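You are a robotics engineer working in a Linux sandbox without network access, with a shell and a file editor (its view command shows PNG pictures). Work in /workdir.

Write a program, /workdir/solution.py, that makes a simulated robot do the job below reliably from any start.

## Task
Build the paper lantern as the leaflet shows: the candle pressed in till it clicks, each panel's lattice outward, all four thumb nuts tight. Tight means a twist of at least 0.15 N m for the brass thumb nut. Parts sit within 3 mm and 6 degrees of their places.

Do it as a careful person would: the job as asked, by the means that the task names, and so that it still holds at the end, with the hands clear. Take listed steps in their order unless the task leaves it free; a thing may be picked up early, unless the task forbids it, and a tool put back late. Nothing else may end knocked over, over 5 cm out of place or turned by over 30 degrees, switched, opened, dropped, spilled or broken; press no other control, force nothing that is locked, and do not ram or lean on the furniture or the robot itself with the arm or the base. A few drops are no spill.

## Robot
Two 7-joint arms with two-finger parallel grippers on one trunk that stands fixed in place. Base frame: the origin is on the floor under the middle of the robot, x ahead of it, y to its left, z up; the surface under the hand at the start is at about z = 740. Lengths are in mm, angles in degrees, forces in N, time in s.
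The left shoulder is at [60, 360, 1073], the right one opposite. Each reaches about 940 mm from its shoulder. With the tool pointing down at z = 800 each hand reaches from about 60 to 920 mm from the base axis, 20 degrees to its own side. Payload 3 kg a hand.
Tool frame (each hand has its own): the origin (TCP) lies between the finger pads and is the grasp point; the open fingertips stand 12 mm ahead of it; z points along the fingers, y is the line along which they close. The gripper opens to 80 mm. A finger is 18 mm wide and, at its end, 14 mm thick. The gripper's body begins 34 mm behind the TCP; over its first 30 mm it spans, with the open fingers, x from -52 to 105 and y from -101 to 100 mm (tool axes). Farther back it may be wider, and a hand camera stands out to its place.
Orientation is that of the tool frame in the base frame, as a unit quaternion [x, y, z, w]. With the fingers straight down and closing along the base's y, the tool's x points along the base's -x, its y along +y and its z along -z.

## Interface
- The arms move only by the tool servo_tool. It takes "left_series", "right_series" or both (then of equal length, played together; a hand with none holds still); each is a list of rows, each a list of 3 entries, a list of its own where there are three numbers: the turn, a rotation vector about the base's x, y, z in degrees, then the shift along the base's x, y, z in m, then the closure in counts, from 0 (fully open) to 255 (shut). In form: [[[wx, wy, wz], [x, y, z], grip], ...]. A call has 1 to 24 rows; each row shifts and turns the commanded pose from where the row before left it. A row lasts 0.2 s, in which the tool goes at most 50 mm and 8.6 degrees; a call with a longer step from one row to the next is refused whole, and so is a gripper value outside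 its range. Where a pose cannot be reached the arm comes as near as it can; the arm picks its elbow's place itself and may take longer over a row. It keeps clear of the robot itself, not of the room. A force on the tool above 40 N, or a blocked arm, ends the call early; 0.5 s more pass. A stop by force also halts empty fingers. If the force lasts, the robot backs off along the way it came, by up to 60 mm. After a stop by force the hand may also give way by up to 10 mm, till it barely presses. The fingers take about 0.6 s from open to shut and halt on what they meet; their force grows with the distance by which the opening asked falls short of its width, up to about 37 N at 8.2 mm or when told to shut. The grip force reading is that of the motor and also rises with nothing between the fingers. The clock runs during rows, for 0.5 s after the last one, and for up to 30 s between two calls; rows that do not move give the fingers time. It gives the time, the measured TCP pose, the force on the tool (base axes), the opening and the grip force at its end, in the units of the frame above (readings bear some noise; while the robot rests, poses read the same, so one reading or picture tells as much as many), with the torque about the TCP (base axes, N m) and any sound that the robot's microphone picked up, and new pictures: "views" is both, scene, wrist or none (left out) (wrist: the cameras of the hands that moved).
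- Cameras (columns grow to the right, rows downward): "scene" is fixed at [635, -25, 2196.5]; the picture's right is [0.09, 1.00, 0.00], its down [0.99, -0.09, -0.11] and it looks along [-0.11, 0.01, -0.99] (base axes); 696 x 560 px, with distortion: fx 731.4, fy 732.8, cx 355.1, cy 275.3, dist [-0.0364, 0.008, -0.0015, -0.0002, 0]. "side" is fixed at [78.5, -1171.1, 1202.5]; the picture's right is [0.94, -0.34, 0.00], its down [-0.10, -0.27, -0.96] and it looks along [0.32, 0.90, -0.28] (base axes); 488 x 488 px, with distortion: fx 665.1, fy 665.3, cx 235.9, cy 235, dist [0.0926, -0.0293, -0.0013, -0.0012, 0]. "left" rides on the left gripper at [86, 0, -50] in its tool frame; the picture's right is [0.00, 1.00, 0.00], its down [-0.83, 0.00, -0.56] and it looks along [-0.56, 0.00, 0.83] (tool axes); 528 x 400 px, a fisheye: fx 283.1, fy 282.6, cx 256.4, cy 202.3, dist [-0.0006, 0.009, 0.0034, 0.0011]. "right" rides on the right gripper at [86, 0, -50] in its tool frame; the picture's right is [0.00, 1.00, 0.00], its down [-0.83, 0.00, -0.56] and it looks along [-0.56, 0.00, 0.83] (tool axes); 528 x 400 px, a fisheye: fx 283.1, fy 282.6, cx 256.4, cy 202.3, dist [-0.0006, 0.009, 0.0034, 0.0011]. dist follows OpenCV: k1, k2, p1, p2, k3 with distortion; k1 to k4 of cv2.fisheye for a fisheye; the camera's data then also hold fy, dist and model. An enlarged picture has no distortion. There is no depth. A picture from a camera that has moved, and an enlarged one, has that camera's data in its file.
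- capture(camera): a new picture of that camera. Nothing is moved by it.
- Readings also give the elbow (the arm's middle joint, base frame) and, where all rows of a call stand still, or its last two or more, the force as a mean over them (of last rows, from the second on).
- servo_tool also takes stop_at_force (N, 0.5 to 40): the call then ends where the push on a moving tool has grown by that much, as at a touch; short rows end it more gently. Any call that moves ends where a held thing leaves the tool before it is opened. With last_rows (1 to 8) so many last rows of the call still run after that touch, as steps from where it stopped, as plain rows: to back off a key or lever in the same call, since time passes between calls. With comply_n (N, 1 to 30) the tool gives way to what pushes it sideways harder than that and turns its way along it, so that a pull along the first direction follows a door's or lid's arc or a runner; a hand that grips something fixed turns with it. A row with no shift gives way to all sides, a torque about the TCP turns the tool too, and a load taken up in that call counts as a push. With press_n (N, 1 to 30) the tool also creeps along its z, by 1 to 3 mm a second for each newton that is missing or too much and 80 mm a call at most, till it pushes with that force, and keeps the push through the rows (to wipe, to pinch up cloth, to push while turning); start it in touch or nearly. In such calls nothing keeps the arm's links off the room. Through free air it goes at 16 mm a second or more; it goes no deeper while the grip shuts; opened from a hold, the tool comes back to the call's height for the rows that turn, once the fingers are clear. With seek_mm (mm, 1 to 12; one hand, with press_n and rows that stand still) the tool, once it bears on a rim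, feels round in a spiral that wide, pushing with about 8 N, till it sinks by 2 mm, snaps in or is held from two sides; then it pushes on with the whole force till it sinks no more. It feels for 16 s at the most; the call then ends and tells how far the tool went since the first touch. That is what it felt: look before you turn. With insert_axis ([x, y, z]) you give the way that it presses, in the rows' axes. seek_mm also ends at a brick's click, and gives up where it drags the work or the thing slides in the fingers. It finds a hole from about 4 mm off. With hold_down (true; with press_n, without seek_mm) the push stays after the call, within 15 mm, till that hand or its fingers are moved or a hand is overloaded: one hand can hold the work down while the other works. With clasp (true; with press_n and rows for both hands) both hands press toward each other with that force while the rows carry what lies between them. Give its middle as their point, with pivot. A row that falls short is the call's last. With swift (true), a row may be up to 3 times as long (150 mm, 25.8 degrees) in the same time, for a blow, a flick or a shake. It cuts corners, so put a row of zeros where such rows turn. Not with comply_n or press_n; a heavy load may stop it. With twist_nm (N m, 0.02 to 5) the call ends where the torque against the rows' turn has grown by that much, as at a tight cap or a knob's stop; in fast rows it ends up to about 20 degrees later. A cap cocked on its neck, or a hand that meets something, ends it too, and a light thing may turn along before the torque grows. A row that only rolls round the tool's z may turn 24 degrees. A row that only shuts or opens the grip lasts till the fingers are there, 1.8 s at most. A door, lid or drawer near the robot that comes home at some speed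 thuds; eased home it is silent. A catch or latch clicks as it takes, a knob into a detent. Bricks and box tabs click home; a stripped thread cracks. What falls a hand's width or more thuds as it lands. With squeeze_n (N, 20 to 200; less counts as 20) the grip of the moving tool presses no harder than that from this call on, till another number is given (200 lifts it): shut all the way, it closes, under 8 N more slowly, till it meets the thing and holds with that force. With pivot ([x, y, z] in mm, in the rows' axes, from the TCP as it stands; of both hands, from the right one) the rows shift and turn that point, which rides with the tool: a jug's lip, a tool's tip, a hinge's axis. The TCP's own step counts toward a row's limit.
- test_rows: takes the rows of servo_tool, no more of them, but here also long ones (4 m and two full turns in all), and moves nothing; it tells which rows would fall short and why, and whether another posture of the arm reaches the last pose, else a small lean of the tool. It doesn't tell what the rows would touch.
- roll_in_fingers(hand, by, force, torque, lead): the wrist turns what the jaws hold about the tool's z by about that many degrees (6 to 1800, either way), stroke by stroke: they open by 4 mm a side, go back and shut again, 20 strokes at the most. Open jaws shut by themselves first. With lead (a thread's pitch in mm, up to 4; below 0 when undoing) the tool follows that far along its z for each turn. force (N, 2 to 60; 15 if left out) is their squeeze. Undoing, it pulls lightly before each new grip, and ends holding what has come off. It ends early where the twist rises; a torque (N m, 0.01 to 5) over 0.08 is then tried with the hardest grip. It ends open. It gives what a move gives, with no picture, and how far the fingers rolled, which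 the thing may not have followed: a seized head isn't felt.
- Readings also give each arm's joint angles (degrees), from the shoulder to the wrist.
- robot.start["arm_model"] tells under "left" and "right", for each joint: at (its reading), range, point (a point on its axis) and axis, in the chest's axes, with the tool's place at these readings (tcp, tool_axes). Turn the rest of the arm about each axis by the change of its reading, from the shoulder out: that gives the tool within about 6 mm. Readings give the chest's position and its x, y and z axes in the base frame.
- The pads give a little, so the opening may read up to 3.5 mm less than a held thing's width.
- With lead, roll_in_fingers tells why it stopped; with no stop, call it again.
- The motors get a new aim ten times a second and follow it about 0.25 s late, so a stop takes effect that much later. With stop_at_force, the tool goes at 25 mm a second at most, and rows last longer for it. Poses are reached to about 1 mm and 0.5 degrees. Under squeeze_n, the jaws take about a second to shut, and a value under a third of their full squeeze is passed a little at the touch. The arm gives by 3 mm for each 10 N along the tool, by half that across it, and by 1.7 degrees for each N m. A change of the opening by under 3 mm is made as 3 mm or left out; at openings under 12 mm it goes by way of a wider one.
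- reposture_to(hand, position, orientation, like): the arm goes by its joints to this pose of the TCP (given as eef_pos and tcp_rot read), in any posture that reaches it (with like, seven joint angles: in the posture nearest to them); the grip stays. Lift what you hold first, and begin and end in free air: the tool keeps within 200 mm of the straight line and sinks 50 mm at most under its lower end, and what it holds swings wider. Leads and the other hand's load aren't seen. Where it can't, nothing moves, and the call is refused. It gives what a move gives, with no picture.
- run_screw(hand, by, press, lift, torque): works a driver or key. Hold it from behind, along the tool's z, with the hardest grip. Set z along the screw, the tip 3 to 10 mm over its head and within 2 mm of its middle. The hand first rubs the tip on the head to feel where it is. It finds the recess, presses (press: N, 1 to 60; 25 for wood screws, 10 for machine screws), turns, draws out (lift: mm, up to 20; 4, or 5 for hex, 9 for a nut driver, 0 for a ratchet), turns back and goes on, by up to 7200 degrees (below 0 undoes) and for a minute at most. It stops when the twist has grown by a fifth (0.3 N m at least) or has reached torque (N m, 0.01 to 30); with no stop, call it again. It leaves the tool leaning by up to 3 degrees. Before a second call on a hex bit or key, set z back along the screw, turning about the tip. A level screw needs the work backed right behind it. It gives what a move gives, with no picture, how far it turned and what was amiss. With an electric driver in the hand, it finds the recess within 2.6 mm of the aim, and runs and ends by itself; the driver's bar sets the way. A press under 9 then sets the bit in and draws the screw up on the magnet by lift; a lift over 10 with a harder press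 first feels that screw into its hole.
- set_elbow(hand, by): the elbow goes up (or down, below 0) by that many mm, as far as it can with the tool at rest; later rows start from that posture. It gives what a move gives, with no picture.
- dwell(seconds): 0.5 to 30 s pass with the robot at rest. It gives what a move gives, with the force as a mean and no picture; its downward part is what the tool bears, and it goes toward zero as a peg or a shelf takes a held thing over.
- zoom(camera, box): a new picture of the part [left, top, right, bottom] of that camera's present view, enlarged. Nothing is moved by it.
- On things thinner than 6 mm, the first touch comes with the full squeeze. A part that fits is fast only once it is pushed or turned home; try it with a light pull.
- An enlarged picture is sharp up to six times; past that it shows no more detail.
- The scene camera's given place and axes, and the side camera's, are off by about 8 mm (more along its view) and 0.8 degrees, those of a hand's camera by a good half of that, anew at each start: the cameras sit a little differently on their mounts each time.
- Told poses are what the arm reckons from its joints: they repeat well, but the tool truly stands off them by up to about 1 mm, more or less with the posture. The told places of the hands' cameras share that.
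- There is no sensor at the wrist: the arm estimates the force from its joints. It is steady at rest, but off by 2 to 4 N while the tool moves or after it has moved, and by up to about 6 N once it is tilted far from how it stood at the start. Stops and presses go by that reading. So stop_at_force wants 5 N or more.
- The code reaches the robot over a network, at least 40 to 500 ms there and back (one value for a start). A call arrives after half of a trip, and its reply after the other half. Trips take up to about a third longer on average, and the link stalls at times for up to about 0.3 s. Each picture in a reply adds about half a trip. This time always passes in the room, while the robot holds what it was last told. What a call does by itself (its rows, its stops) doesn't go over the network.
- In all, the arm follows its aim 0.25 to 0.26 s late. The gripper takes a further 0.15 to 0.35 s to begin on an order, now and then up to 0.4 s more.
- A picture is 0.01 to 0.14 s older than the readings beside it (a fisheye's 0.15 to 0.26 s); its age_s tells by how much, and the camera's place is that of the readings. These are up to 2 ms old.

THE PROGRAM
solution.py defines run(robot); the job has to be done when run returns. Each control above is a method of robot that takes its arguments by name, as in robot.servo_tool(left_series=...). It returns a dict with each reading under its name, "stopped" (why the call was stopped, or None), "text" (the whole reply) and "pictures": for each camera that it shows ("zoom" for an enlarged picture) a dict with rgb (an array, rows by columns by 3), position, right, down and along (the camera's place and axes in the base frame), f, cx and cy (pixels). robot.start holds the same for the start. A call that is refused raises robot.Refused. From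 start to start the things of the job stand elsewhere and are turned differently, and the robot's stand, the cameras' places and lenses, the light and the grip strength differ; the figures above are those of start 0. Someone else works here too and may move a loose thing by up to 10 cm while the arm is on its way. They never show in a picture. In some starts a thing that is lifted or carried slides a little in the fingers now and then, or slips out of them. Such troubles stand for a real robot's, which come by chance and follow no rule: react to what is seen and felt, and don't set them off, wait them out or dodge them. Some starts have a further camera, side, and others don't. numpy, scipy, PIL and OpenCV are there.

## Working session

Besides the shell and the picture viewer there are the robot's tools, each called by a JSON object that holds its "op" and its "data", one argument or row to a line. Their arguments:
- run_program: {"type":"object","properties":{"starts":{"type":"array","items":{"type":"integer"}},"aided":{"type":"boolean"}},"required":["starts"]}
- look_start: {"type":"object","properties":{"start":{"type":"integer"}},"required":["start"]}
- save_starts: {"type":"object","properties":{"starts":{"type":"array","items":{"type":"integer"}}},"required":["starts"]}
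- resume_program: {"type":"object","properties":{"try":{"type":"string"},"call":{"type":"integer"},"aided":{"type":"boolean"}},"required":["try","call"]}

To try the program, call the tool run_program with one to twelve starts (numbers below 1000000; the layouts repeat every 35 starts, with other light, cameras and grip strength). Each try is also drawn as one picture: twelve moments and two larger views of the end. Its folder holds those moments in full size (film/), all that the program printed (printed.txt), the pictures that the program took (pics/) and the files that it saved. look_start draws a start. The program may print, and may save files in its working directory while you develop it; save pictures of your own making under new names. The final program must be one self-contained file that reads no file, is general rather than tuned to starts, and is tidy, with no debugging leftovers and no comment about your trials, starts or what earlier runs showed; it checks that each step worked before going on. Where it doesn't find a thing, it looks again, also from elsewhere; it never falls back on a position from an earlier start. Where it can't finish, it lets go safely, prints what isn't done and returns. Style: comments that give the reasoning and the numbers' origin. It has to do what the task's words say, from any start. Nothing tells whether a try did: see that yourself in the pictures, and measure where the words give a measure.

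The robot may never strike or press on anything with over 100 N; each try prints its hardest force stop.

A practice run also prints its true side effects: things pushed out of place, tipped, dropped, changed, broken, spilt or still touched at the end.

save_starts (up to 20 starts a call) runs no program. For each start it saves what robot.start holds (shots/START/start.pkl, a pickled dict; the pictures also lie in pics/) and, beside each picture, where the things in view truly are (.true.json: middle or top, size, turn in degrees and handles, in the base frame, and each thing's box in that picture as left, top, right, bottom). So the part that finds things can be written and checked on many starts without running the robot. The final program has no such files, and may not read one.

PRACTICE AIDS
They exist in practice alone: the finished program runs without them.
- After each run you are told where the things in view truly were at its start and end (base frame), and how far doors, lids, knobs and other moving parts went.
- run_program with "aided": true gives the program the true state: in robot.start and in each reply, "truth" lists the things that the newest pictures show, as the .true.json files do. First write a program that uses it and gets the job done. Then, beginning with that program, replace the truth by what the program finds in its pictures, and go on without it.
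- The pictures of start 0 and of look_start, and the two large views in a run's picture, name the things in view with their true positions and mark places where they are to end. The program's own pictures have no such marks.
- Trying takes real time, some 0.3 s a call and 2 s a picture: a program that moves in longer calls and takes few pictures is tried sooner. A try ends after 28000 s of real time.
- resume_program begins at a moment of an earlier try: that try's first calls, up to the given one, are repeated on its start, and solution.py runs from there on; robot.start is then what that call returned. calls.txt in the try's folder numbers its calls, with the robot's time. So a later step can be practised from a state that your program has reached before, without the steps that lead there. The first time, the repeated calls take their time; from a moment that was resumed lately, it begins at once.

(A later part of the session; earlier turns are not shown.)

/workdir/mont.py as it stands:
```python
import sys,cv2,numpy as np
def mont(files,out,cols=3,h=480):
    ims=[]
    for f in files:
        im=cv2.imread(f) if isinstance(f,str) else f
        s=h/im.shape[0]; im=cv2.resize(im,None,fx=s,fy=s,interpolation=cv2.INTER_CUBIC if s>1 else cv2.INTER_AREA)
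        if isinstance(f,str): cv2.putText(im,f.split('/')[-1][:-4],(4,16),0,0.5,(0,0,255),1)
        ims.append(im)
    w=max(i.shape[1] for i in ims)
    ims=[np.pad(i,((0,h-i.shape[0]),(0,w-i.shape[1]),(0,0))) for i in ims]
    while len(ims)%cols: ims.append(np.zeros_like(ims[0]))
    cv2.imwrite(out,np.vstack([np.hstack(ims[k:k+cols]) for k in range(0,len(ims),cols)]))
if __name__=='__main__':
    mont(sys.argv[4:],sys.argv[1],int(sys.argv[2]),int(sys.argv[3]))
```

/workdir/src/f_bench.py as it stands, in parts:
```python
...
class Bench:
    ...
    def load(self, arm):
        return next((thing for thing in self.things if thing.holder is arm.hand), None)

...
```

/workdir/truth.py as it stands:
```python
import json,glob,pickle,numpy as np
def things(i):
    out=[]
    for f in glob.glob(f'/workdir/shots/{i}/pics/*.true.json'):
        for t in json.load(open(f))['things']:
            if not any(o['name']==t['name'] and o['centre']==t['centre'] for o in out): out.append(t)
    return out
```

```bash
cd /workdir; for s in 19 69; do echo == $s; grep -B26 -A2 "hold nothing" runs/034_start$s/log.txt | head -30| cut -c1-220; done; for d in runs/034_start*; do grep -B2 "> tighten" $d/log.txt | grep -E "sink_to|feel" | sed -E 's/.*\) 6 => //; s/.*feel.*/F/' | tr '\n' ' '; echo $d; done
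```

```text
== 19
== 69
F runs/034_start19
11.34 10.48 9.78 9.76 runs/034_start21
runs/034_start22
runs/034_start25
runs/034_start28
9.79 9.73 runs/034_start31
runs/034_start38
runs/034_start47
runs/034_start49
10.75 9.99 10.46 10.55 runs/034_start51
runs/034_start53
10.18 10.55 10.36 F runs/034_start69
```

```bash
cd /workdir; for s in 19 69; do echo == $s; grep -B24 -A2 "jaws are shut" runs/034_start$s/log.txt | head -27| cut -c1-220; done
```

```text
== 19
== 69
```

```bash
cd /workdir; for s in 19 69; do echo == $s; grep -B16 -A4 "feel_for_stud" runs/034_start$s/log.txt | head -32| cut -c1-220; done
```

```text
== 19
 428    673       fit 2 nut:0.81 post:0.85 frame:0.74 | base(1.3 -0.1 0.1|0.9 0.0 0.0) post(1.2 0.3 0.1|1.3 0.1 0.3) frame(-0.5 1.5 0.1|1.2 0.0 0.0) nut(-0.4 -0.8 0.2|-0.0 0.0 0.0) 
 428    673       fit 2 stud:0.78 | stud(0.1 0.3 0.0|0.0 0.0 0.0) 
 428    673       line_up  right nut(366.1 -75.4 929.6|40.8 0.2 -0.1) seat(366.7 -76.0 914.0|41.5 0.0 0.0) => True True
 430    676       steer 2 miss [-0.07  0.    0.69] lag [-0.09 -0.3   1.5 ] q7 -43.0 -28 stretch 342
 431    677       touch stopped in row 4 (  F [0.5, -0.3, 1.1] T [-0.09, 0.17, -0.1] o 23.1
 431    677       sink_to right (366.7 -73.5 927.1|-108.5 0.0 -180.0) 6 => 13.20
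 433    680       touch stopped in row 3 (  F [0.8, 0.2, 0.9] T [-0.17, 0.33, -0.11] o 23.1
 433    680       sink_to right (366.7 -73.5 927.1|-108.5 0.0 -180.0) 6 => 13.30
 435    682       touch stopped in row 3 (  F [-0.4, -0.4, 0.1] T [-0.15, 0.15, -0.05] o 23.1
 435    682       sink_to right (366.7 -73.5 927.1|-108.5 0.0 -180.0) 6 => 12.90
 437    684       touch stopped in row 3 (  F [-0.6, -1.2, -0.5] T [-0.11, 0.18, -0.03] o 23.1
 437    684       sink_to right (366.7 -73.5 927.1|-108.5 0.0 -180.0) 6 => 13.10
 439    686       touch stopped in row 2 (  F [0.1, 0.6, -0.4] T [-0.15, 0.25, -0.07] o 23.1
 439    686       sink_to right (366.7 -73.5 927.1|-108.5 0.0 -180.0) 6 => 13.10
 441    689       touch stopped in row 3 (  F [1.0, 0.7, 0.7] T [-0.18, 0.3, 0.1] o 23.1
 441    689       sink_to right (366.7 -73.5 927.1|-108.5 0.0 -180.0) 6 => 12.90
 441    689       feel_for_stud  right (366.7 -73.5 932.1|-108.5 0.0 -180.0) => None
 441    689     lower => True
 441    689   > tighten  right
 442    721     roll the grip shut on nothing 350.0 3 [368.2, -73.7, 937.3] F [-0.3, -0.3, -1.0] T [-0.11, 0.09, -0.06] thud
 442    721     !! tighten the nut has left its stud
== 69
 590   1462       fit 2 nut:0.77 post:1.00 frame:0.84 | base(0.8 -0.8 -0.5|0.3 0.0 0.0) post(1.2 -1.1 -0.5|-0.6 0.1 0.2) frame(0.5 -1.0 -0.5|0.3 0.0 0.0) nut(0.1 -0.0 -0.1|0.0 0.0 0.0) 
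 590   1462       fit 2 stud:1.00 | stud(0.6 -0.4 0.0|0.0 0.0 0.0) 
 590   1462       line_up  left nut(413.5 76.3 929.7|-31.7 0.0 0.3) seat(413.5 75.0 914.0|-31.3 0.0 0.0) => True True
 591   1464       steer 1 miss [-0.06 -0.04  1.03] lag [-0.35  0.34  1.2 ] q7 -63.2 -22 stretch 376
 592   1465       touch stopped in row 4 (  F [0.9, -0.1, -0.4] T [-0.04, 0.17, -0.17] o 23.0
 592   1465       sink_to left (414.1 73.2 927.7|118.7 0.0 180.0) 6 => 12.47
 594   1468       touch stopped in row 2 (  F [1.3, -0.2, -0.5] T [0.02, 0.15, -0.28] o 23.0
 594   1468       sink_to left (414.1 73.2 927.7|118.7 0.0 180.0) 6 => 12.67
 596   1470       touch stopped in row 2 (  F [1.0, -0.2, -2.2] T [-0.17, 0.22, -0.12] o 23.0
 596   1470       sink_to left (414.1 73.2 927.7|118.7 0.0 180.0) 6 => 12.47
 598   1472       touch stopped in row 2 (  F [1.6, 1.1, -1.6] T [-0.25, 0.33, -0.17] o 23.0
 598   1472       sink_to left (414.1 73.2 927.7|118.7 0.0 180.0) 6 => 12.57
 600   1475       touch stopped in row 2 (  F [1.5, 0.5, -1.9] T [-0.25, 0.25, -0.26] o 23.0
 600   1475       sink_to left (414.1 73.2 927.7|118.7 0.0 180.0) 6 => 12.47
 602   1477       touch stopped in row 2 (  F [0.3, 1.6, -0.5] T [-0.15, 0.24, -0.17] o 23.0
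 602   1477       sink_to left (414.1 73.2 927.7|118.7 0.0 180.0) 6 => 12.47
 602   1477       feel_for_stud  left (414.1 73.2 932.7|118.7 0.0 180.0) => None
 602   1477     lower => True
 602   1477   > tighten  left
 603   1510     roll the grip shut on nothing 340.0 3 [413.4, 72.1, 938.2] F [1.3, -0.7, -0.6] T [-0.24, 0.29, -0.04] None
 603   1510     !! tighten the nut has left its stud
```

```bash
cd /workdir; awk '$1>=407 && $1<=428' runs/034_start19/log.txt | cut -c1-200 | head -30; awk '$1>=548 && $1<=590' runs/034_start69/log.txt | cut -c1-200 | head -40; ls runs/034_start19/pics/*.png | tail -9 | tr '\n' ' '; python3 mont.py m.png 5 360 $(ls runs/034_start19/pics/*.png | tail -6 | head -5) $(ls runs/034_start69/pics/*.png | tail -6 | head -5)
```

```text
 407    636       STOP stopped in row 4 (right hand): the held thing left the tool; the commanded pose is now the measured one heard None
 407    636       !! lower the right arm was stopped on its way: stopped in row 4 (right hand): the held thing left the tool; the commanded pose is now the measured one
 407    636     !! put the nut has slipped from the fingers
 407    636 > look_for_dropped  right nut(752.7 -270.2 881.6|4.7 0.1 0.2)
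 411    642   fit 1 nut:0.00 | nut(-0.0 0.0 0.0|0.0 0.0 0.0) f411_17
 411    642   search nut(697.7 -272.2 740.0|4.6 0.0 0.0) 0.69
 411    642   fit 1 nut:1.00 | nut(-0.4 -0.0 -0.1|-8.1 0.0 0.0) 
 411    642 > fit_nut 
 412    642   plan     => right nut(697.4 -272.3 740.0|-3.6 0.0 0.0) grip(0.0 0.0 18.5|-150.0 0.0 -180.0)c0.1 seat(365.8 -75.4 914.0|40.6 0.0 0.0)
 415    653   fit 1 nut:0.98 | nut(-1.8 0.5 -0.2|0.9 0.0 0.0) 
 415    653   > grasp  right nut(695.6 -271.7 740.0|-2.7 0.0 0.0) grip(0.0 0.0 18.5|-150.0 0.0 -180.0)c0.1
 419    658     steer 4 miss [ 0.09 -0.61  0.7 ] lag [ 0.67 -0.44  0.7 ] q7 -2.0 -19 stretch 561
 421    660     shut 23.1 30.0
 421    660   grasp => [0. 0. 1.]
 423    662   fit 1 nut:0.79 | nut(-0.6 -0.7 0.6|-0.0 0.0 -0.0) 
 423    662   fit 1 nut:0.77 | nut(-0.5 -0.7 0.5|-0.0 0.0 -0.0) 
 423    662   gauge_load  right nut(695.4 -272.5 765.4|-2.5 0.2 -0.0) => True
 423    662   > put  right nut(695.4 -272.5 765.4|-2.5 0.2 -0.0) seat(365.8 -75.4 914.0|40.6 0.0 0.0)
 423    662     > lower  right nut(695.4 -272.5 765.4|-2.5 0.2 -0.0) seat(365.8 -75.4 914.0|40.6 0.0 0.0) 0 0
 428    673       fit 2 nut:0.81 post:0.85 frame:0.74 | base(1.3 -0.1 0.1|0.9 0.0 0.0) post(1.2 0.3 0.1|1.3 0.1 0.3) frame(-0.5 1.5 0.1|1.2 0.0 0.0) nut(-0.4 -0.8 0.2|-0.0 0.0 0.0) 
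 428    673       fit 2 stud:0.78 | stud(0.1 0.3 0.0|0.0 0.0 0.0) 
 428    673       line_up  right nut(366.1 -75.4 929.6|40.8 0.2 -0.1) seat(366.7 -76.0 914.0|41.5 0.0 0.0) => True True
 548   1389         STOP stopped in row 5 (left hand): the held thing left the tool; the commanded pose is now the measured one heard None
 548   1389         !! lower the left arm was stopped on its way: stopped in row 5 (left hand): the held thing left the tool; the commanded pose is now the measured one
 548   1389       !! put the nut has slipped from the fingers
 548   1389 > look_for_dropped  left nut(791.6 185.7 784.8|-4.0 -0.6 0.0)
 552   1395   fit 1 nut:0.00 | nut(0.0 0.0 0.0|-0.0 0.0 0.0) f552_15
 552   1395   search nut(845.4 185.1 740.0|-6.5 0.0 0.0) 0.74
 552   1395   fit 1 nut:0.98 | nut(-0.6 0.1 -0.0|0.7 0.0 0.0) 
 552   1395 > fit_nut 
 552   1395   !! plan no grip takes the nut to its place
 552   1395   > move_aside  
 553   1395     plan     => left nut(844.8 185.3 740.0|-5.7 0.0 0.0) grip(0.0 0.0 16.0|150.0 10.0 180.0)c1.2 seat(650.0 605.0 740.0|29.4 0.0 0.0)
 556   1403     fit 1 nut:1.00 | nut(-1.2 2.1 -0.7|-7.8 0.0 0.0) 
 557   1403     plan     => left nut(843.9 187.5 740.0|-13.5 0.0 0.0) grip(0.0 0.0 16.0|150.0 10.0 180.0)c1.2 seat(650.0 605.0 740.0|21.4 0.0 0.0)
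 558   1407     > grasp  left nut(843.9 187.5 740.0|-13.5 0.0 0.0) grip(0.0 0.0 16.0|150.0 10.0 180.0)c1.2
 559   1409       steer 1 miss [-0.23 -0.34 -0.6 ] lag [0.01 0.04 0.1 ] q7 -52.7 -31 stretch 693
 561   1412       shut 22.8 33.4
 561   1412     grasp => [0. 0. 1.]
 563   1413     fit 1 nut:0.53 | nut(0.5 0.1 -0.7|-0.0 0.0 -0.0) f563_16
 563   1413     fit 1 nut:0.62 | nut(-1.2 0.8 -0.1|-0.0 0.0 -0.0) f563_17
 563   1413     gauge_load  left nut(842.8 188.7 765.1|-13.4 0.1 0.1) => True
 563   1413     > put  left nut(842.8 188.7 765.1|-13.4 0.1 0.1) seat(650.0 605.0 740.0|21.4 0.0 0.0)
 563   1413       > lower  left nut(842.8 188.7 765.1|-13.4 0.1 0.1) seat(650.0 605.0 740.0|21.4 0.0 0.0) 0 0
 565   1419         steer 1 miss [ 0.17 -0.11  0.18] lag [-0.63  0.13  1.17] q7 -75.8 -31 stretch 532
 566   1421         touch stopped in row 6 (  F [0.9, 0.1, -0.1] T [0.1, 0.23, -0.03] o 22.8
 566   1421         sink_to left (651.7 604.6 750.3|171.4 10.0 180.0) 6 => 4.91
 566   1421       lower => True
 566   1421     > release  left nut(650.0 605.1 739.9|21.4 -0.1 -0.1) seat(650.0 605.0 740.0|21.4 0.0 0.0)
 569   1427 > fit_nut 
 570   1427   plan     => left nut(650.0 605.0 740.0|21.4 0.0 0.0) grip(0.0 0.0 18.5|150.0 0.0 180.0)c0.1 seat(413.1 76.5 914.0|-31.5 0.0 0.0)
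 573   1432   fit 1 nut:1.00 | nut(1.7 -0.3 -0.4|8.2 0.0 0.0) 
 574   1432   plan     => left nut(651.7 605.3 740.0|29.6 0.0 0.0) grip(0.0 0.0 18.5|150.0 0.0 180.0)c0.1 seat(413.1 76.5 914.0|-31.5 0.0 0.0)
 577   1439   fit 1 nut:1.00 | nut(0.4 -0.5 -0.3|-5.1 0.0 0.0) 
 578   1439   plan     => left nut(652.3 605.0 740.0|24.5 0.0 0.0) grip(0.0 0.0 18.5|150.0 0.0 180.0)c0.1 seat(413.1 76.5 914.0|-31.5 0.0 0.0)
 579   1442   > grasp  left nut(652.3 605.0 740.0|24.5 0.0 0.0) grip(0.0 0.0 18.5|150.0 0.0 180.0)c0.1
 580   1444     steer 1 miss [ 0.03  0.33 -0.3 ] lag [0.15 0.33 0.2 ] q7 -63.7 -28 stretch 560
 582   1446     shut 23.0 33.3
 582   1446   grasp => [0. 0. 1.]
 584   1448   fit 1 nut:0.79 | nut(-1.2 0.6 -0.8|0.0 0.0 0.0) 
 584   1448   fit 1 nut:0.79 | nut(-1.2 0.6 -0.8|0.0 0.0 0.0) 
 584   1448   gauge_load  left nut(651.2 605.4 764.5|24.5 -0.2 0.3) => True
runs/034_start19/pics/439_zoom.png runs/034_start19/pics/444_zoom.png runs/034_start19/pics/450_zoom.png runs/034_start19/pics/456_right.png runs/034_start19/pics/460_zoom.png runs/034_start19/pics/468_zoom.png runs/034_start19/pics/471_zoom.png runs/034_start19/pics/473_zoom.png runs/034_start19/pics/493_right.png 
```

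View /workdir/m.png

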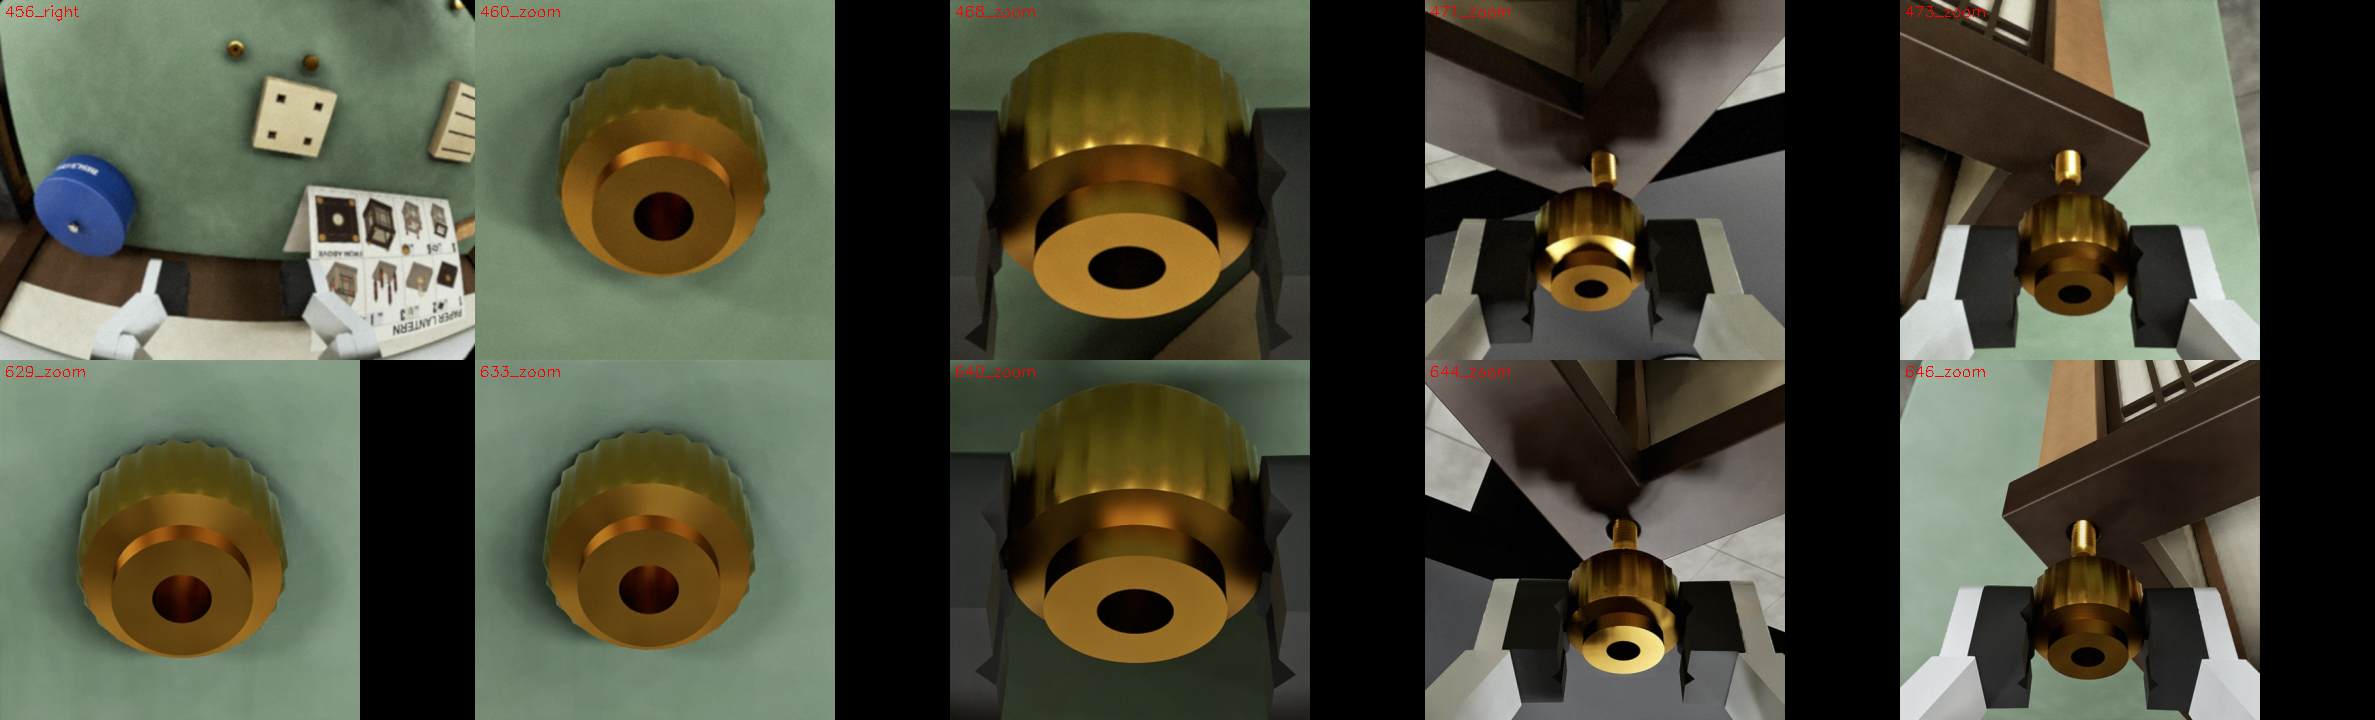

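```bash
cd /workdir; python3 mont.py m.png 4 420 runs/034_start47/f181_1.jpg runs/034_start47/f183_3.jpg runs/034_start47/f185_4.jpg runs/034_start47/f189_6.jpg; ls runs/034_start47/pics/ | tail -12 | tr '\n' ' '; cat runs/034_start47/pics/$(ls runs/034_start47/pics/ | grep json | tail -4 | head -1) | head -c 900; echo; sed -n 178,188p runs/034_start47/calls.txt; for d in runs/029_start* runs/034_start*; do grep -E "fit [12] (post|nut|frame|panel|base|candle):" $d/log.txt | grep -B1 -E "." | awk -v d=${d#runs/} '{ if (match($0,/\| (post|nut|frame|panel|base|candle)\([^)]*\) *(f[0-9_]*)?$/)) { s=substr($0,RSTART+2); t=s; sub(/^[a-z]+\(/,"",t); split(t,a,/[ |]/); if ((a[3]>2.5||a[3]<-2.5) && $1>50) print d,$1,$5,s } }'; done | head -40
```

```text
214_zoom.json 214_zoom.png 216_zoom.json 216_zoom.png 218_zoom.json 218_zoom.png 222_right.json 222_right.png 225_right.json 225_right.png 227_right.json 227_right.png {"position": [476.2, -170.3, 966.1], "right": [-0.6504, 0.7596, 0.0071], "down": [0.6317, 0.5356, 0.5604], "along": [0.4219, 0.3689, -0.8282], "f": 484.6, "cx": 254.1, "cy": 116.7, "age_s": 0.184}
178 319.4 s servo_tool
179 320.7 s servo_tool
180 322.4 s servo_tool
181 322.6 s zoom
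182 327.4 s servo_tool
183 327.6 s zoom
184 329.2 s servo_tool
185 329.3 s zoom
186 331.1 s servo_tool
187 333.0 s servo_tool
188 334.5 s servo_tool
029_start13 476 nut:1.00 nut(0.2 0.0 11.9|-0.0 0.0 -0.0) 
029_start15 80 candle:0.93 candle(0.8 2.3 2.9|-0.0 0.0 0.3) 
029_start17 171 candle:0.17 candle(-0.4 0.1 -11.6|0.0 2.1 0.0) f171_18
034_start47 181 post:0.69 post(-0.7 1.1 -4.7|0.0 0.3 0.6) f181_2
034_start69 225 post:0.81 post(-1.3 0.4 -3.4|-0.1 0.7 0.1) 
034_start69 225 post:0.89 post(-0.1 0.8 -14.4|-0.1 -0.0 0.3) 
```

View /workdir/m.png

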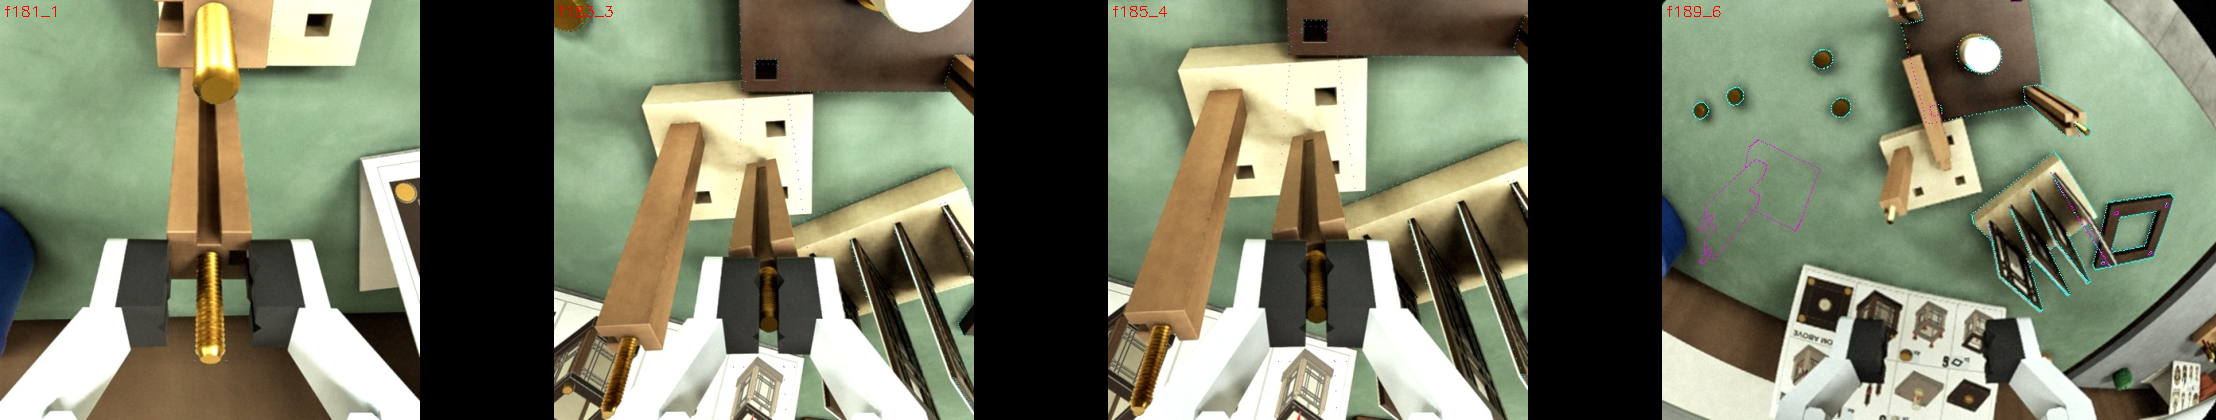

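```bash
cd /workdir; echo == 49; awk '$1>=42' runs/034_start49/log.txt | grep -E "plan|test_rows|!!|work_spot|end (base|post)" | cut -c1-220 | uniq | head -24; echo == 25; awk '$1>=42' runs/034_start25/log.txt | grep -v -E '^ *42 .*(fit|search) '| cut -c1-200 | head -60 | grep -v -E "fit [15] (base|fingertips)"; echo == 51;  grep -E -B3 "fell short|doesn't go" runs/034_start51/log.txt | cut -c1-200 | head -30
```

```text
== 49
  42     82   choose_work_spot   => (505.0 100.0 740.0|-30.3 0.0 0.0)
  45     99   plan     => left base(740.7 57.7 740.0|-0.2 0.0 0.0) grip(0.0 0.0 42.5|120.0 0.0 180.0)c0.0 seat(505.0 100.0 740.0|-30.3 0.0 0.0)
  86    180   !! plan no grip takes the candle to its place
  87    180     plan     => right candle(642.4 -86.4 758.0|-70.7 90.0 0.0) grip(-15.0 -4.0 27.5|-75.0 0.0 -90.0)c4.9 seat(555.5 -149.2 758.0|-69.9 90.0 0.0)
 105    208   plan     => right candle(554.5 -150.0 758.0|-68.8 90.0 0.0) grip(-1.0 0.0 35.0|180.0 45.0 180.0)c0.0 seat(505.4 98.9 772.5|-29.9 0.0 0.0)
 139    273   plan     => right post(719.7 -171.1 768.0|-0.1 -0.1 0.0) grip(0.0 0.0 122.0|180.0 0.0 180.0)c0.0 seat(527.2 16.6 770.0|60.1 0.0 0.0)
 143    280   plan     => right post(719.9 -170.4 768.0|-90.0 0.0 -0.2) grip(0.0 0.0 122.0|-90.0 0.0 180.0)c0.0 seat(423.1 76.4 770.0|-29.9 0.0 0.0)
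 158    302   plan     => right post(779.7 -170.4 768.0|0.0 0.3 0.1) grip(0.0 0.0 122.0|-90.0 0.0 180.0)c0.0 seat(527.7 17.1 770.0|60.3 0.0 0.0)
 162    308   test_rows right hand would fall short: row 7, 8 (row 7: joint 1 at its end (1 is at the shoulder); short by 3.0 mm and 0.0 degrees; another posture of the arm reaches the last pose)
 163    308   test_rows right hand would fall short: row 7, 13 (row 7: joint 1, 7 at its end (1 is at the shoulder); short by 56.0 mm and 2.0 degrees; another posture of the arm reaches the last pose)
 164    308   plan     => right post(719.9 -109.7 768.0|1.0 -0.1 -0.2) grip(0.0 0.0 122.0|180.0 0.0 180.0)c0.0 seat(527.7 17.1 770.0|60.3 0.0 0.0)
 184    337   test_rows right hand would fall short: row 7, 8 (row 7: joint 1 at its end (1 is at the shoulder); short by 7.0 mm and 1.0 degrees; another posture of the arm reaches the last pose)
 185    337   test_rows right hand would fall short: row 5, 6, 10, 11, 12 (row 5: joint 1, 7 at its end (1 is at the shoulder); short by 8.0 mm and 4.0 degrees; another posture of the arm reaches the last pose)
 186    337   test_rows right hand would fall short: row 7, 8, 9 (row 7: joint 1 at its end (1 is at the shoulder); short by 58.0 mm and 28.0 degrees; another posture of the arm reaches the last pose)
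 187    337   test_rows right hand would fall short: row 5, 6, 9, 10 (row 5: joint 1, 7 at its end (1 is at the shoulder); short by 12.0 mm and 5.0 degrees; another posture of the arm reaches the last pose)
 188    337   test_rows right hand would fall short: row 8, 9, 10 (row 8: joint 1 at its end (1 is at the shoulder); short by 54.0 mm and 18.0 degrees; another posture of the arm reaches the last pose)
 189    337   test_rows right hand would fall short: row 4, 5, 6, 7, 8 (row 4: joint 1 at its end (1 is at the shoulder); short by 69.0 mm and 17.0 degrees; another posture of the arm reaches the last pose)
 190    337   test_rows right hand would fall short: row 7, 8 (row 7: joint 1 at its end (1 is at the shoulder); short by 7.0 mm and 1.0 degrees; another posture of the arm reaches the last pose)
 191    337   test_rows right hand would fall short: row 8 (row 8: joint 1 at its end (1 is at the shoulder); short by 58.0 mm and 8.0 degrees; another posture of the arm reaches the last pose)
 192    337   test_rows right hand would fall short: row 10, 11, 12 (row 10: joint 1 at its end (1 is at the shoulder); short by 94.0 mm and 31.0 degrees; another posture of the arm reaches the last pose)
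 193    337   test_rows right hand would fall short: row 8, 9 (row 8: joint 1 at its end (1 is at the shoulder); short by 9.0 mm and 1.0 degrees; another posture of the arm reaches the last pose)
 194    337   test_rows right hand would fall short: row 8, 9, 10 (row 8: joint 1 at its end (1 is at the shoulder); short by 93.0 mm and 31.0 degrees; another posture of the arm reaches the last pose)
 195    337   test_rows right hand would fall short: row 3, 4, 5, 8, 9 (row 3: joint 1 at its end (1 is at the shoulder); short by 35.0 mm and 4.0 degrees; another posture of the arm reaches the last pose)
 195    337   !! plan no grip takes the post to its place
== 25
  42     73 > make_way 
  43     73   plan     => right post(792.6 -248.5 768.0|6.4 -0.2 0.1) grip(0.0 0.0 122.0|-90.0 0.0 180.0)c0.0 seat(796.4 -288.3 768.0|6.4 -0.2 0.1)
  46     87   fit 1 post:0.98 post stand:1.00 post:0.92 post:0.91 post:1.00 | post stand(-0.2 0.5 -0.7|0.2 0.0 0.0) post(0.0 0.4 -0.7|0.5 -0.1 -0.0) post(0.1 0.5 -0.7|-0.3 0.1 -0.0) post(-0.1 0.8 -0.7
  46     87   groove_turn  post(792.3 -248.4 768.0|5.9 -0.1 -0.0)  => -90.00
  47     87   plan     => right post(792.3 -248.4 768.0|-84.1 -0.0 0.1) grip(0.0 0.0 122.0|-0.0 0.0 180.0)c0.0 seat(796.0 -288.2 768.0|-84.1 -0.0 0.1)
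  49     89   plan     => right post(792.3 -248.4 768.0|-84.1 -0.0 0.1) grip(0.0 0.0 122.0|-90.0 0.0 180.0)c0.0 seat(796.0 -288.2 768.0|-84.1 -0.0 0.1)
  52     94   fit 1 post:0.99 post stand:0.98 post:1.00 post:0.96 post:0.98 | post stand(-0.2 0.1 -0.7|-0.1 0.0 0.0) post(-0.1 -0.2 -0.7|0.0 0.0 -0.0) post(-0.3 0.0 -0.7|0.0 -0.1 0.0) post(0.2 0.3 -0.
  52     94   groove_turn  post(792.0 -248.3 768.0|-84.4 0.0 -0.0)  => 0.00
  52     94   > grasp  right post(792.0 -248.3 768.0|-84.4 0.0 -0.0) grip(0.0 0.0 122.0|-90.0 0.0 180.0)c0.0
  55     98     steer 3 miss [-0.48  0.08  0.1 ] lag [-0.4   1.78  0.8 ] q7 6.0 3 stretch 655
  57    101     shut 20.0 42.2
  57    101   grasp => [ 0. -0.  1.]
  61    107   fit 1 post:1.00 post stand:1.00 post:1.00 post:0.95 post:1.00 | post stand(-3.6 5.5 -0.5|5.2 0.0 0.0) post(-2.9 -0.7 -0.5|1.1 0.0 0.0) post(-1.0 8.6 -0.5|4.5 -0.1 -0.0) post(-6.5 8.9 -0.
  61    107   groove_turn  post(794.6 -285.3 768.0|-83.5 0.0 0.0)  => 0.00
  62    109 > place_base 
  62    109   choose_work_spot   => (455.0 85.0 740.0|-34.8 0.0 0.0)
  64    114   plan     => left base(715.1 -29.8 740.0|1.4 0.0 0.0) grip(0.0 0.0 42.5|135.0 0.0 180.0)c0.0 seat(455.0 85.0 740.0|-34.8 0.0 0.0)
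  68    120   plan     => left base(713.3 -28.6 740.0|1.6 0.0 0.0) grip(0.0 0.0 42.5|135.0 0.0 180.0)c0.0 seat(455.0 85.0 740.0|-34.8 0.0 0.0)
  69    122   > grasp  left base(713.3 -28.6 740.0|1.6 0.0 0.0) grip(0.0 0.0 42.5|135.0 0.0 180.0)c0.0
  72    128     steer 3 miss [0.14 0.54 0.4 ] lag [-2.59  0.77  1.58] q7 0.9 -13 stretch 672
  75    131     shut 43.2 41.9
  75    131   grasp => [0. 0. 1.]
  77    133   gauge_load  left base(713.8 -29.1 763.5|1.5 0.0 0.1) => True
  77    133   > put  left base(713.8 -29.1 763.5|1.5 0.0 0.1) seat(455.0 85.0 740.0|-34.8 0.0 0.0)
  77    133     > lower  left base(713.8 -29.1 763.5|1.5 0.0 0.1) seat(455.0 85.0 740.0|-34.8 0.0 0.0) 0 0
  79    138       steer 1 miss [ 0.29  0.56 -0.31] lag [-2.19  0.75  1.39] q7 -15.5 -45 stretch 395
  80    141       touch stopped in row 7 (  F [1.5, -0.4, -6.2] T [-0.07, 0.07, 0.22] o 43.2
  80    141       sink_to left (455.1 85.6 778.7|99.9 -0.2 180.0) 6 => 3.91
  80    141     lower => True
  80    141   > release  left base(455.0 85.2 738.9|-34.8 0.1 -0.1) seat(455.0 85.0 740.0|-34.8 0.0 0.0)
  83    145   > calibrate  left
  95    170   > calibrate  right
 105    188 > fit_candle 
 105    188   > look_over  right candle(813.6 -107.6 758.0|12.5 90.0 0.0)  
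 107    192     fit 1 candle:1.00 | candle(0.6 0.1 -0.0|0.0 0.0 -0.0) 
 107    192     wick_turn  candle(813.5 -107.5 758.0|12.6 90.0 0.0)  => 0
 107    192   look_over => 0
 107    192   !! plan no grip takes the candle to its place
 107    192   > move_aside  
 107    192     !! plan no grip takes the candle to its place
 107    192     !! plan no grip takes the candle to its place
 107    192 > fit_candle 
 107    192   > look_over  right candle(813.5 -107.5 758.0|12.6 90.0 0.0)  
 108    192     fit 1 candle:0.99 | candle(0.7 0.5 -0.1|0.0 0.0 -0.0) 
 108    192     wick_turn  candle(813.3 -107.1 758.0|12.6 90.0 0.0)  => 0
 108    192   look_over => 0
 108    192   !! plan no grip takes the candle to its place
 108    192   > move_aside  
== 51
 586   1636       > lower  right nut(921.8 -163.6 765.8|-9.6 0.1 -0.2) seat(695.0 -365.0 740.0|-22.3 0.0 0.0) 0 0
 588   1641         steer 1 miss [ 0.46 -0.56  0.39] lag [ 2.12 -0.43  0.32] q7 -142.6 -173 stretch 469
 589   1643         sink_to right (687.4 -364.1 750.1|-7.3 -42.0 180.0) 6 => 9.49
 590   1645         !! lower the right arm fell short of its goal
 591   1648       > lower  right nut(694.7 -363.9 948.3|-22.5 0.2 -0.0) seat(695.0 -365.0 740.0|-22.3 0.0 0.0) 0 0
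 593   1652         steer 1 miss [-0.04  0.04  0.44] lag [-0.38 -0.13 -0.08] q7 -158.6 -173 stretch 467
 594   1654         sink_to right (687.4 -364.1 750.1|-7.3 -42.0 180.0) 6 => 10.29
 595   1656         !! lower the right arm fell short of its goal
--
 599   1665         sink_to right (688.3 -364.4 750.1|-7.3 -42.0 180.0) 6 => 7.69
 600   1667       lower => False
 600   1667       > lower  right nut(696.3 -365.4 764.6|-22.5 0.2 -0.0) seat(695.0 -365.0 740.0|-22.3 0.0 0.0) -1 0
 601   1669         !! lower the right arm fell short of its goal
--
 606   1680       > lower  right nut(696.0 -363.9 765.1|-22.0 0.3 -0.5) seat(695.0 -365.0 740.0|-22.3 0.0 0.0) 0 -1
 608   1683         steer 1 miss [0.45 0.06 0.27] lag [-0.06  0.05 -7.28] q7 -168.0 -173 stretch 470
 609   1685         sink_to right (687.0 -365.0 750.1|-7.3 -42.0 180.0) 6 => 5.79
 610   1687         !! lower the right arm fell short of its goal
--
 614   1698         sink_to right (914.0 -165.1 750.1|5.4 -42.0 180.0) 6 => 5.79
 614   1698       lower => True
 614   1698       > release  right nut(921.8 -165.2 740.8|-9.7 -0.2 0.1) seat(921.6 -164.3 740.0|-9.6 0.0 0.0)
 616   1701       !! put the nut doesn't go into its place
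```

```bash
cd /workdir; python3 -c "
import pickle,numpy as np
np.set_printoptions(precision=3,suppress=True)
s=pickle.load(open('shots/0/start.pkl','rb'))
m=s['arm_model']
print(m.keys())
for k,v in m['right'].items():
    if isinstance(v,list) and isinstance(v[0],dict):
        for j in v: print(j)
    else: print(k,v)
print([ (j['range']) for j in m['left']['joints']])
"; grep -h "test_rows" runs/03*/log.txt runs/029*/log.txt | sed -E 's/.*test_rows ([a-z]+) .*\(row [0-9]+: ([^;(]*).*/\1 \2/' | sort | uniq -c | sort -rn | head -20; awk '$1>=84 && $1<=160' runs/034_start49/log.txt | grep -E "steer|plan" | cut -c1-200
```

```text
dict_keys(['left', 'right'])
at [12.75, -5.8, 5.27, 132.75, 0.78, 53.03, 17.75]
range [[-164.0, 164.0], [-99.0, 99.0], [-164.0, 164.0], [6.0, 174.0], [-164.0, 164.0], [-33.0, 179.0], [-209.0, 119.0]]
point [[60.0, -360.0, 0.0], [60.0, -360.0, 0.0], [28.9, -367.0, 314.4], [106.9, -341.6, 322.7], [446.4, -233.0, 157.7], [446.4, -233.0, 157.7], [530.2, -206.3, 50.7]]
axis [[0.0, 0.0, 1.0], [-0.2206, 0.9754, 0.0], [-0.0986, -0.0223, 0.9949], [-0.3088, 0.9511, -0.0093], [0.7616, 0.2414, -0.6014], [-0.3011, 0.9536, 0.0016], [-0.0004, 0.0015, -1.0]]
slides [False, False, False, False, False, False, False]
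tcp [530.2, -206.2, -49.3]
tool_axes [[-1.0, 0.004, 0.0004], [0.004, 1.0, 0.0015], [-0.0004, 0.0015, -1.0]]
    175 right joint 1 at its end 
     31 right joint 1, 7 at its end 
      3 right joint 3, 6 at its end 
  86    180   !! plan no grip takes the candle to its place
  87    180     plan     => right candle(642.4 -86.4 758.0|-70.7 90.0 0.0) grip(-15.0 -4.0 27.5|-75.0 0.0 -90.0)c4.9 seat(555.5 -149.2 758.0|-69.9 90.0 0.0)
  92    189       steer 2 miss [ 0.06 -0.4  -0.38] lag [-1.87  1.24  0.79] q7 46.2 4 stretch 508
  98    199         steer 1 miss [-0.26 -0.15 -0.18] lag [-1.85  1.45  1.16] q7 58.9 0 stretch 400
 105    208   plan     => right candle(554.5 -150.0 758.0|-68.8 90.0 0.0) grip(-1.0 0.0 35.0|180.0 45.0 180.0)c0.0 seat(505.4 98.9 772.5|-29.9 0.0 0.0)
 110    220     steer 2 miss [-0.1  -0.17  0.54] lag [-0.58  0.73  0.01] q7 59.9 88 stretch 492
 118    234       steer 2 miss [-0.21  0.15  0.01] lag [-0.77  0.2  -0.42] q7 116.5 76 stretch 540
 125    242       steer 3 miss [-0.19  0.08  0.15] lag [-0.21  0.25 -0.56] q7 105.8 76 stretch 539
 134    262     steer 2 miss [-0.1  -0.06  0.57] lag [-0.49 -0.66 -0.36] q7 -44.6 0 stretch 430
 139    273   plan     => right post(719.7 -171.1 768.0|-0.1 -0.1 0.0) grip(0.0 0.0 122.0|180.0 0.0 180.0)c0.0 seat(527.2 16.6 770.0|60.1 0.0 0.0)
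 143    280   plan     => right post(719.9 -170.4 768.0|-90.0 0.0 -0.2) grip(0.0 0.0 122.0|-90.0 0.0 180.0)c0.0 seat(423.1 76.4 770.0|-29.9 0.0 0.0)
 145    284     steer 1 miss [0.36 0.1  0.3 ] lag [-0.22  1.12  0.2 ] q7 48.3 16 stretch 601
 152    295       steer 1 miss [ 0.12 -0.05  0.48] lag [-0.56  1.74  0.43] q7 32.4 -10 stretch 480
 158    302   plan     => right post(779.7 -170.4 768.0|0.0 0.3 0.1) grip(0.0 0.0 122.0|-90.0 0.0 180.0)c0.0 seat(527.7 17.1 770.0|60.3 0.0 0.0)Traceback (most recent call last):
  File "<string>", line 11, in <module>
    print([ (j['range']) for j in m['left']['joints']])
                                  ~~~~~~~~~^^^^^^^^^^
KeyError: 'joints'
```

```bash
cd /workdir; cat t_d2.py; cat tw.py dev.py t_plan.py; ls runs/034_start25/*.pkl; python3 - <<'E'
import cv2
im=cv2.imread('shots/25/pics/000_scene.png'); print(im.shape)
cv2.imwrite('m.png',cv2.resize(im[250:520,100:520],None,fx=2.2,fy=2.2,interpolation=cv2.INTER_CUBIC))
E
```

```text
import sys; sys.argv=sys.argv[:1]+['330']+sys.argv[1:]
I=list(map(int,sys.argv[2:])); sys.argv=sys.argv[:2]
exec(open('t_plan.py').read())
np.set_printoptions(precision=0,suppress=True,linewidth=200)
for i in I:
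    f=Fake(FakeRobot(i)); f.i=i; f.log=''; f.edge=330
    try: f.build()
    except (Setback,GiveUp) as e: pass
    kind='candle' if f.loose('candle') else 'nut'
    for t in f.loose(kind):
        print(i,kind,t.middle(),'yaw',round(yaw_of(t.pose@inverse(LYING))),[ (o.kind,o.pose[:2,3],round(yaw_of(o.pose))) for o in f.things if 'stand' in o.kind or o.kind=='base'])
        a=f.nearest_arm(t.pose); ob=f.obstacles(t); print(' dist',np.linalg.norm(t.middle()[:2]-a.shoulder[:2]),'head',a.heading(t.pose))
        R=[(a.stretch(t.pose@g.place),a.wrist_turn(t.pose@g.place),room(a,t.pose@g.place,g.opening,ob),g.width) for g in ANY_GRIPS[kind]]
        print(' by stretch',[np.array(r) for r in sorted(R)[:8]])
        print(' with room',[np.array(r) for r in sorted(R) if r[2]>0][:8])
from dev import *
exec(source())
from truth import things as _things
def tworld(i):
    W=[]; T=_things(i); 
    for t in T:
        x,y,z=t['centre']; n=t['name']; a=t['yaw']
        if n=='lantern base': W.append(Thing('base',pose(x,y,740,a)))
        if n=='lantern top frame': W.append(Thing('frame',pose(x,y,740,a)))
        if n=='brass thumb nut': W.append(Thing('nut',pose(x,y,740,a)))
        if n=='lantern post': W.append(Thing('post',pose(x,y,768,a)))
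        if n=='paper panel': W.append(Thing('panel',pose(x,y,748,a)))
        if n=='candle': W.append(Thing('candle',pose(x,y,758,a+180)@pose(pitch=90)@pose(z=-27.5)))
    for k,n,m in (('post stand','lantern post',0),('panel stand','paper panel',0)):
        P=[t for t in T if t['name']==n]; c=np.mean([t['centre'] for t in P],0)
        W.append(Thing(k,pose(c[0],c[1],740,P[0]['yaw'])))
    return W
def draw(view,things,scale=1):
    im=np.clip(view.rgb,0,255).astype(np.uint8)[:,:,::-1].copy()
    if scale!=1: im=cv2.resize(im,None,fx=scale,fy=scale,interpolation=cv2.INTER_CUBIC)
    for t in things:
        T=t.pose; P=apply(T,np.concatenate([s.edge_points for s in t.solids])); G=np.concatenate([s.edge_tangents for s in t.solids])@T[:3,:3].T
        e=find_edges(view,P,G,things,0.8)
        if e is None: continue
        uv=(view.project(P[e[0]])+.5)*scale-.5
        for (u,v),w in zip(uv,e[4]): cv2.circle(im,(int(round(u)),int(round(v))),0 if scale*view.lens.focal[0]<700 else 1,(255,255,0) if w>0 else (255,0,255),-1)
    return im
def mkgroup(kind):
    t=Thing(kind,pose(600,0,740)); g=[t]
    if kind=='post stand': g+=[Thing('post',pose(30*i,30*j,28),t) for i,j in CORNERS]
    if kind=='panel stand': g+=[Thing('panel',pose(0,y,8),t) for y in(-60,-20,20,60)]
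    if kind=='candle': t.pose=pose(600,0,758,pitch=90)
    return g
import glob,json,pickle,sys,cv2,numpy as np
def source(parts='abcdefgh'):
    return '\n\n'.join(open(f).read().rstrip('\n')+'\n' for f in sorted(glob.glob('/workdir/src/*.py')) if f.split('/')[-1][0] in parts)
def loadpic(f):
    f=f[:-4] if f.endswith('.png') else f
    p=json.load(open(f+'.json')); p={k:(np.array(v) if isinstance(v,list) else v) for k,v in p.items()}
    p['rgb']=cv2.imread(f+'.png')[:,:,::-1].copy(); return p
# offline planner test: motion and vision stubbed
from tw import *
import time,sys
class FakeRobot:
    def __init__(s,i): s.start=pickle.load(open(f'shots/{i}/start.pkl','rb'))
    def test_rows(s,**k): return {}
    class Refused(Exception): pass
class Fake(Lantern):
    def survey(s):
        W=tworld(s.i); s.things=W; s.base=s.of_kind('base')[0]
        for k in('post','panel'):
            for t in s.of_kind(k): t.hand_to(s.of_kind(k+' stand')[0])
        s.table=(GRID[...,0]>s.edge)&(np.abs(GRID[...,1])<720)
        for a in s.arms: a.aim=tool(400,560*a.side,1120)
        s.surveyed=True
    def go(s,arm,goal):
        load=s.load(arm); grip=None if load is None else inverse(load.place)
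        way=route(arm,arm.aim,goal,arm.opening,s.obstacles(arm.hand),load,grip)
        if way is None: raise Setback('no way')
        arm.aim=goal; arm.hand.pose=goal; s.top=max(T[2,3] for T in way)
    def take(s,things,choices,seats):
        arm,thing,s.grip,seat=s.plan(things,choices,seats); grip=s.grip.place
        arm.opening=s.grip.opening; arm.closure=int(255*(1-arm.opening/80))
        s.go(arm,arm.pulled_in(raised(thing.pose@grip,HOVER[thing.kind])))
        T=thing.pose@grip; ob=s.obstacles(thing); E=seat.pose@grip
        s.log+=f' {arm.name[0]}:{thing.kind}{"" if seat.holder else "*"}'+(f'/{tilt_of(pose(pitch=180)@T):.0f}' if T[2,2]>-.999 else '')
        if s.grip.width==55: s.log+='ends'
        r=min(column_room(arm,T,arm.opening,ob),column_room(arm,E,arm.opening,ob))
        if r<2.9 and thing.kind not in('base',): s.log+=f'(r{r:.1f})'
        arm.hand.pose=T; h=s.lift(thing); thing.hand_to(arm.hand); arm.aim=arm.hand.pose=raised(T,h); arm.opening=s.grip.width; arm.closure=255
        return arm,thing,seat
    def put(s,arm,thing,seat):
        if thing.kind=='panel': s.show_to_camera(arm,thing,seat)
        s.go(arm,raised(seat.pose@inverse(thing.place),seat.heights(thing.kind)[0])); arm.aim=arm.hand.pose=seat.pose@inverse(thing.place)
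        if thing.kind=='base': s.log+=f'[{seat.pose[0,3]:.0f},{seat.pose[1,3]:.0f},top{s.top:.0f}]'
    def approach(s,things,choices,seats):
        arm,thing,grip,seat=s.plan(things,choices,seats); s.log+=f' SLIDE{seat.pose[:2,3]-thing.pose[:2,3]}{np.round((thing.pose@grip.place)[:3,1],1)}'
        arm.move=lambda *a,**k:None; arm.open_to=lambda *a,**k:None
        return arm,thing,grip,seat
    def grasp(s,*a): pass
    def rise(s,*a): pass
    def gauge_load(s,*a): return True
    def release(s,arm,thing,seat):
        thing.hand_to(seat.holder); thing.pose=seat.pose; arm.opening=s.grip.opening; arm.aim=arm.hand.pose=arm.pulled_in(raised(arm.aim,HOVER[thing.kind]))
    def inspect(s,*a): return True
    def calibrate(s,arm): pass
    def look_over(s,arm,thing,judge,lookouts): s.go(arm,arm.lookout(thing.middle(),*lookouts[0])); return 0
    def press_candle(s,arm,c): s.fitted.append(c)
    def sort_out_panels(s): s.panels_sorted=True
    def attempt(s,step,done,tries):
        for _ in range(tries):
            step()
            if done(): return
        raise GiveUp('again')
    def fit_nut(s):
        places = [pose(PITCH * i, PITCH * j, NUT_SEAT, yaw) for i, j in CORNERS for yaw in (0, 120, 240)]
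        arm,nut,seat=s.fit_part('nut',places)
        if arm: s.release(arm,nut,seat); s.fitted.append(nut)
for i in map(int,sys.argv[2:] if __name__=="__main__" else []):
    f=Fake(FakeRobot(i)); f.i=i; f.log=''; f.edge=int(sys.argv[1]); t=time.time()
    try: f.build()
    except (Setback,GiveUp) as e: f.log+=' FAIL'
    print(i,f.log.replace('r:','').replace('l:panel','P').replace('post','p').replace('nut','n'),f'{time.time()-t:.0f}s',flush=True)
runs/034_start25/step105.pkl
runs/034_start25/step107.pkl
runs/034_start25/step108.pkl
runs/034_start25/step109.pkl
runs/034_start25/step110.pkl
runs/034_start25/step111.pkl
runs/034_start25/step112.pkl
runs/034_start25/step113.pkl
runs/034_start25/step42.pkl
runs/034_start25/step62.pkl
(560, 696, 3)
```

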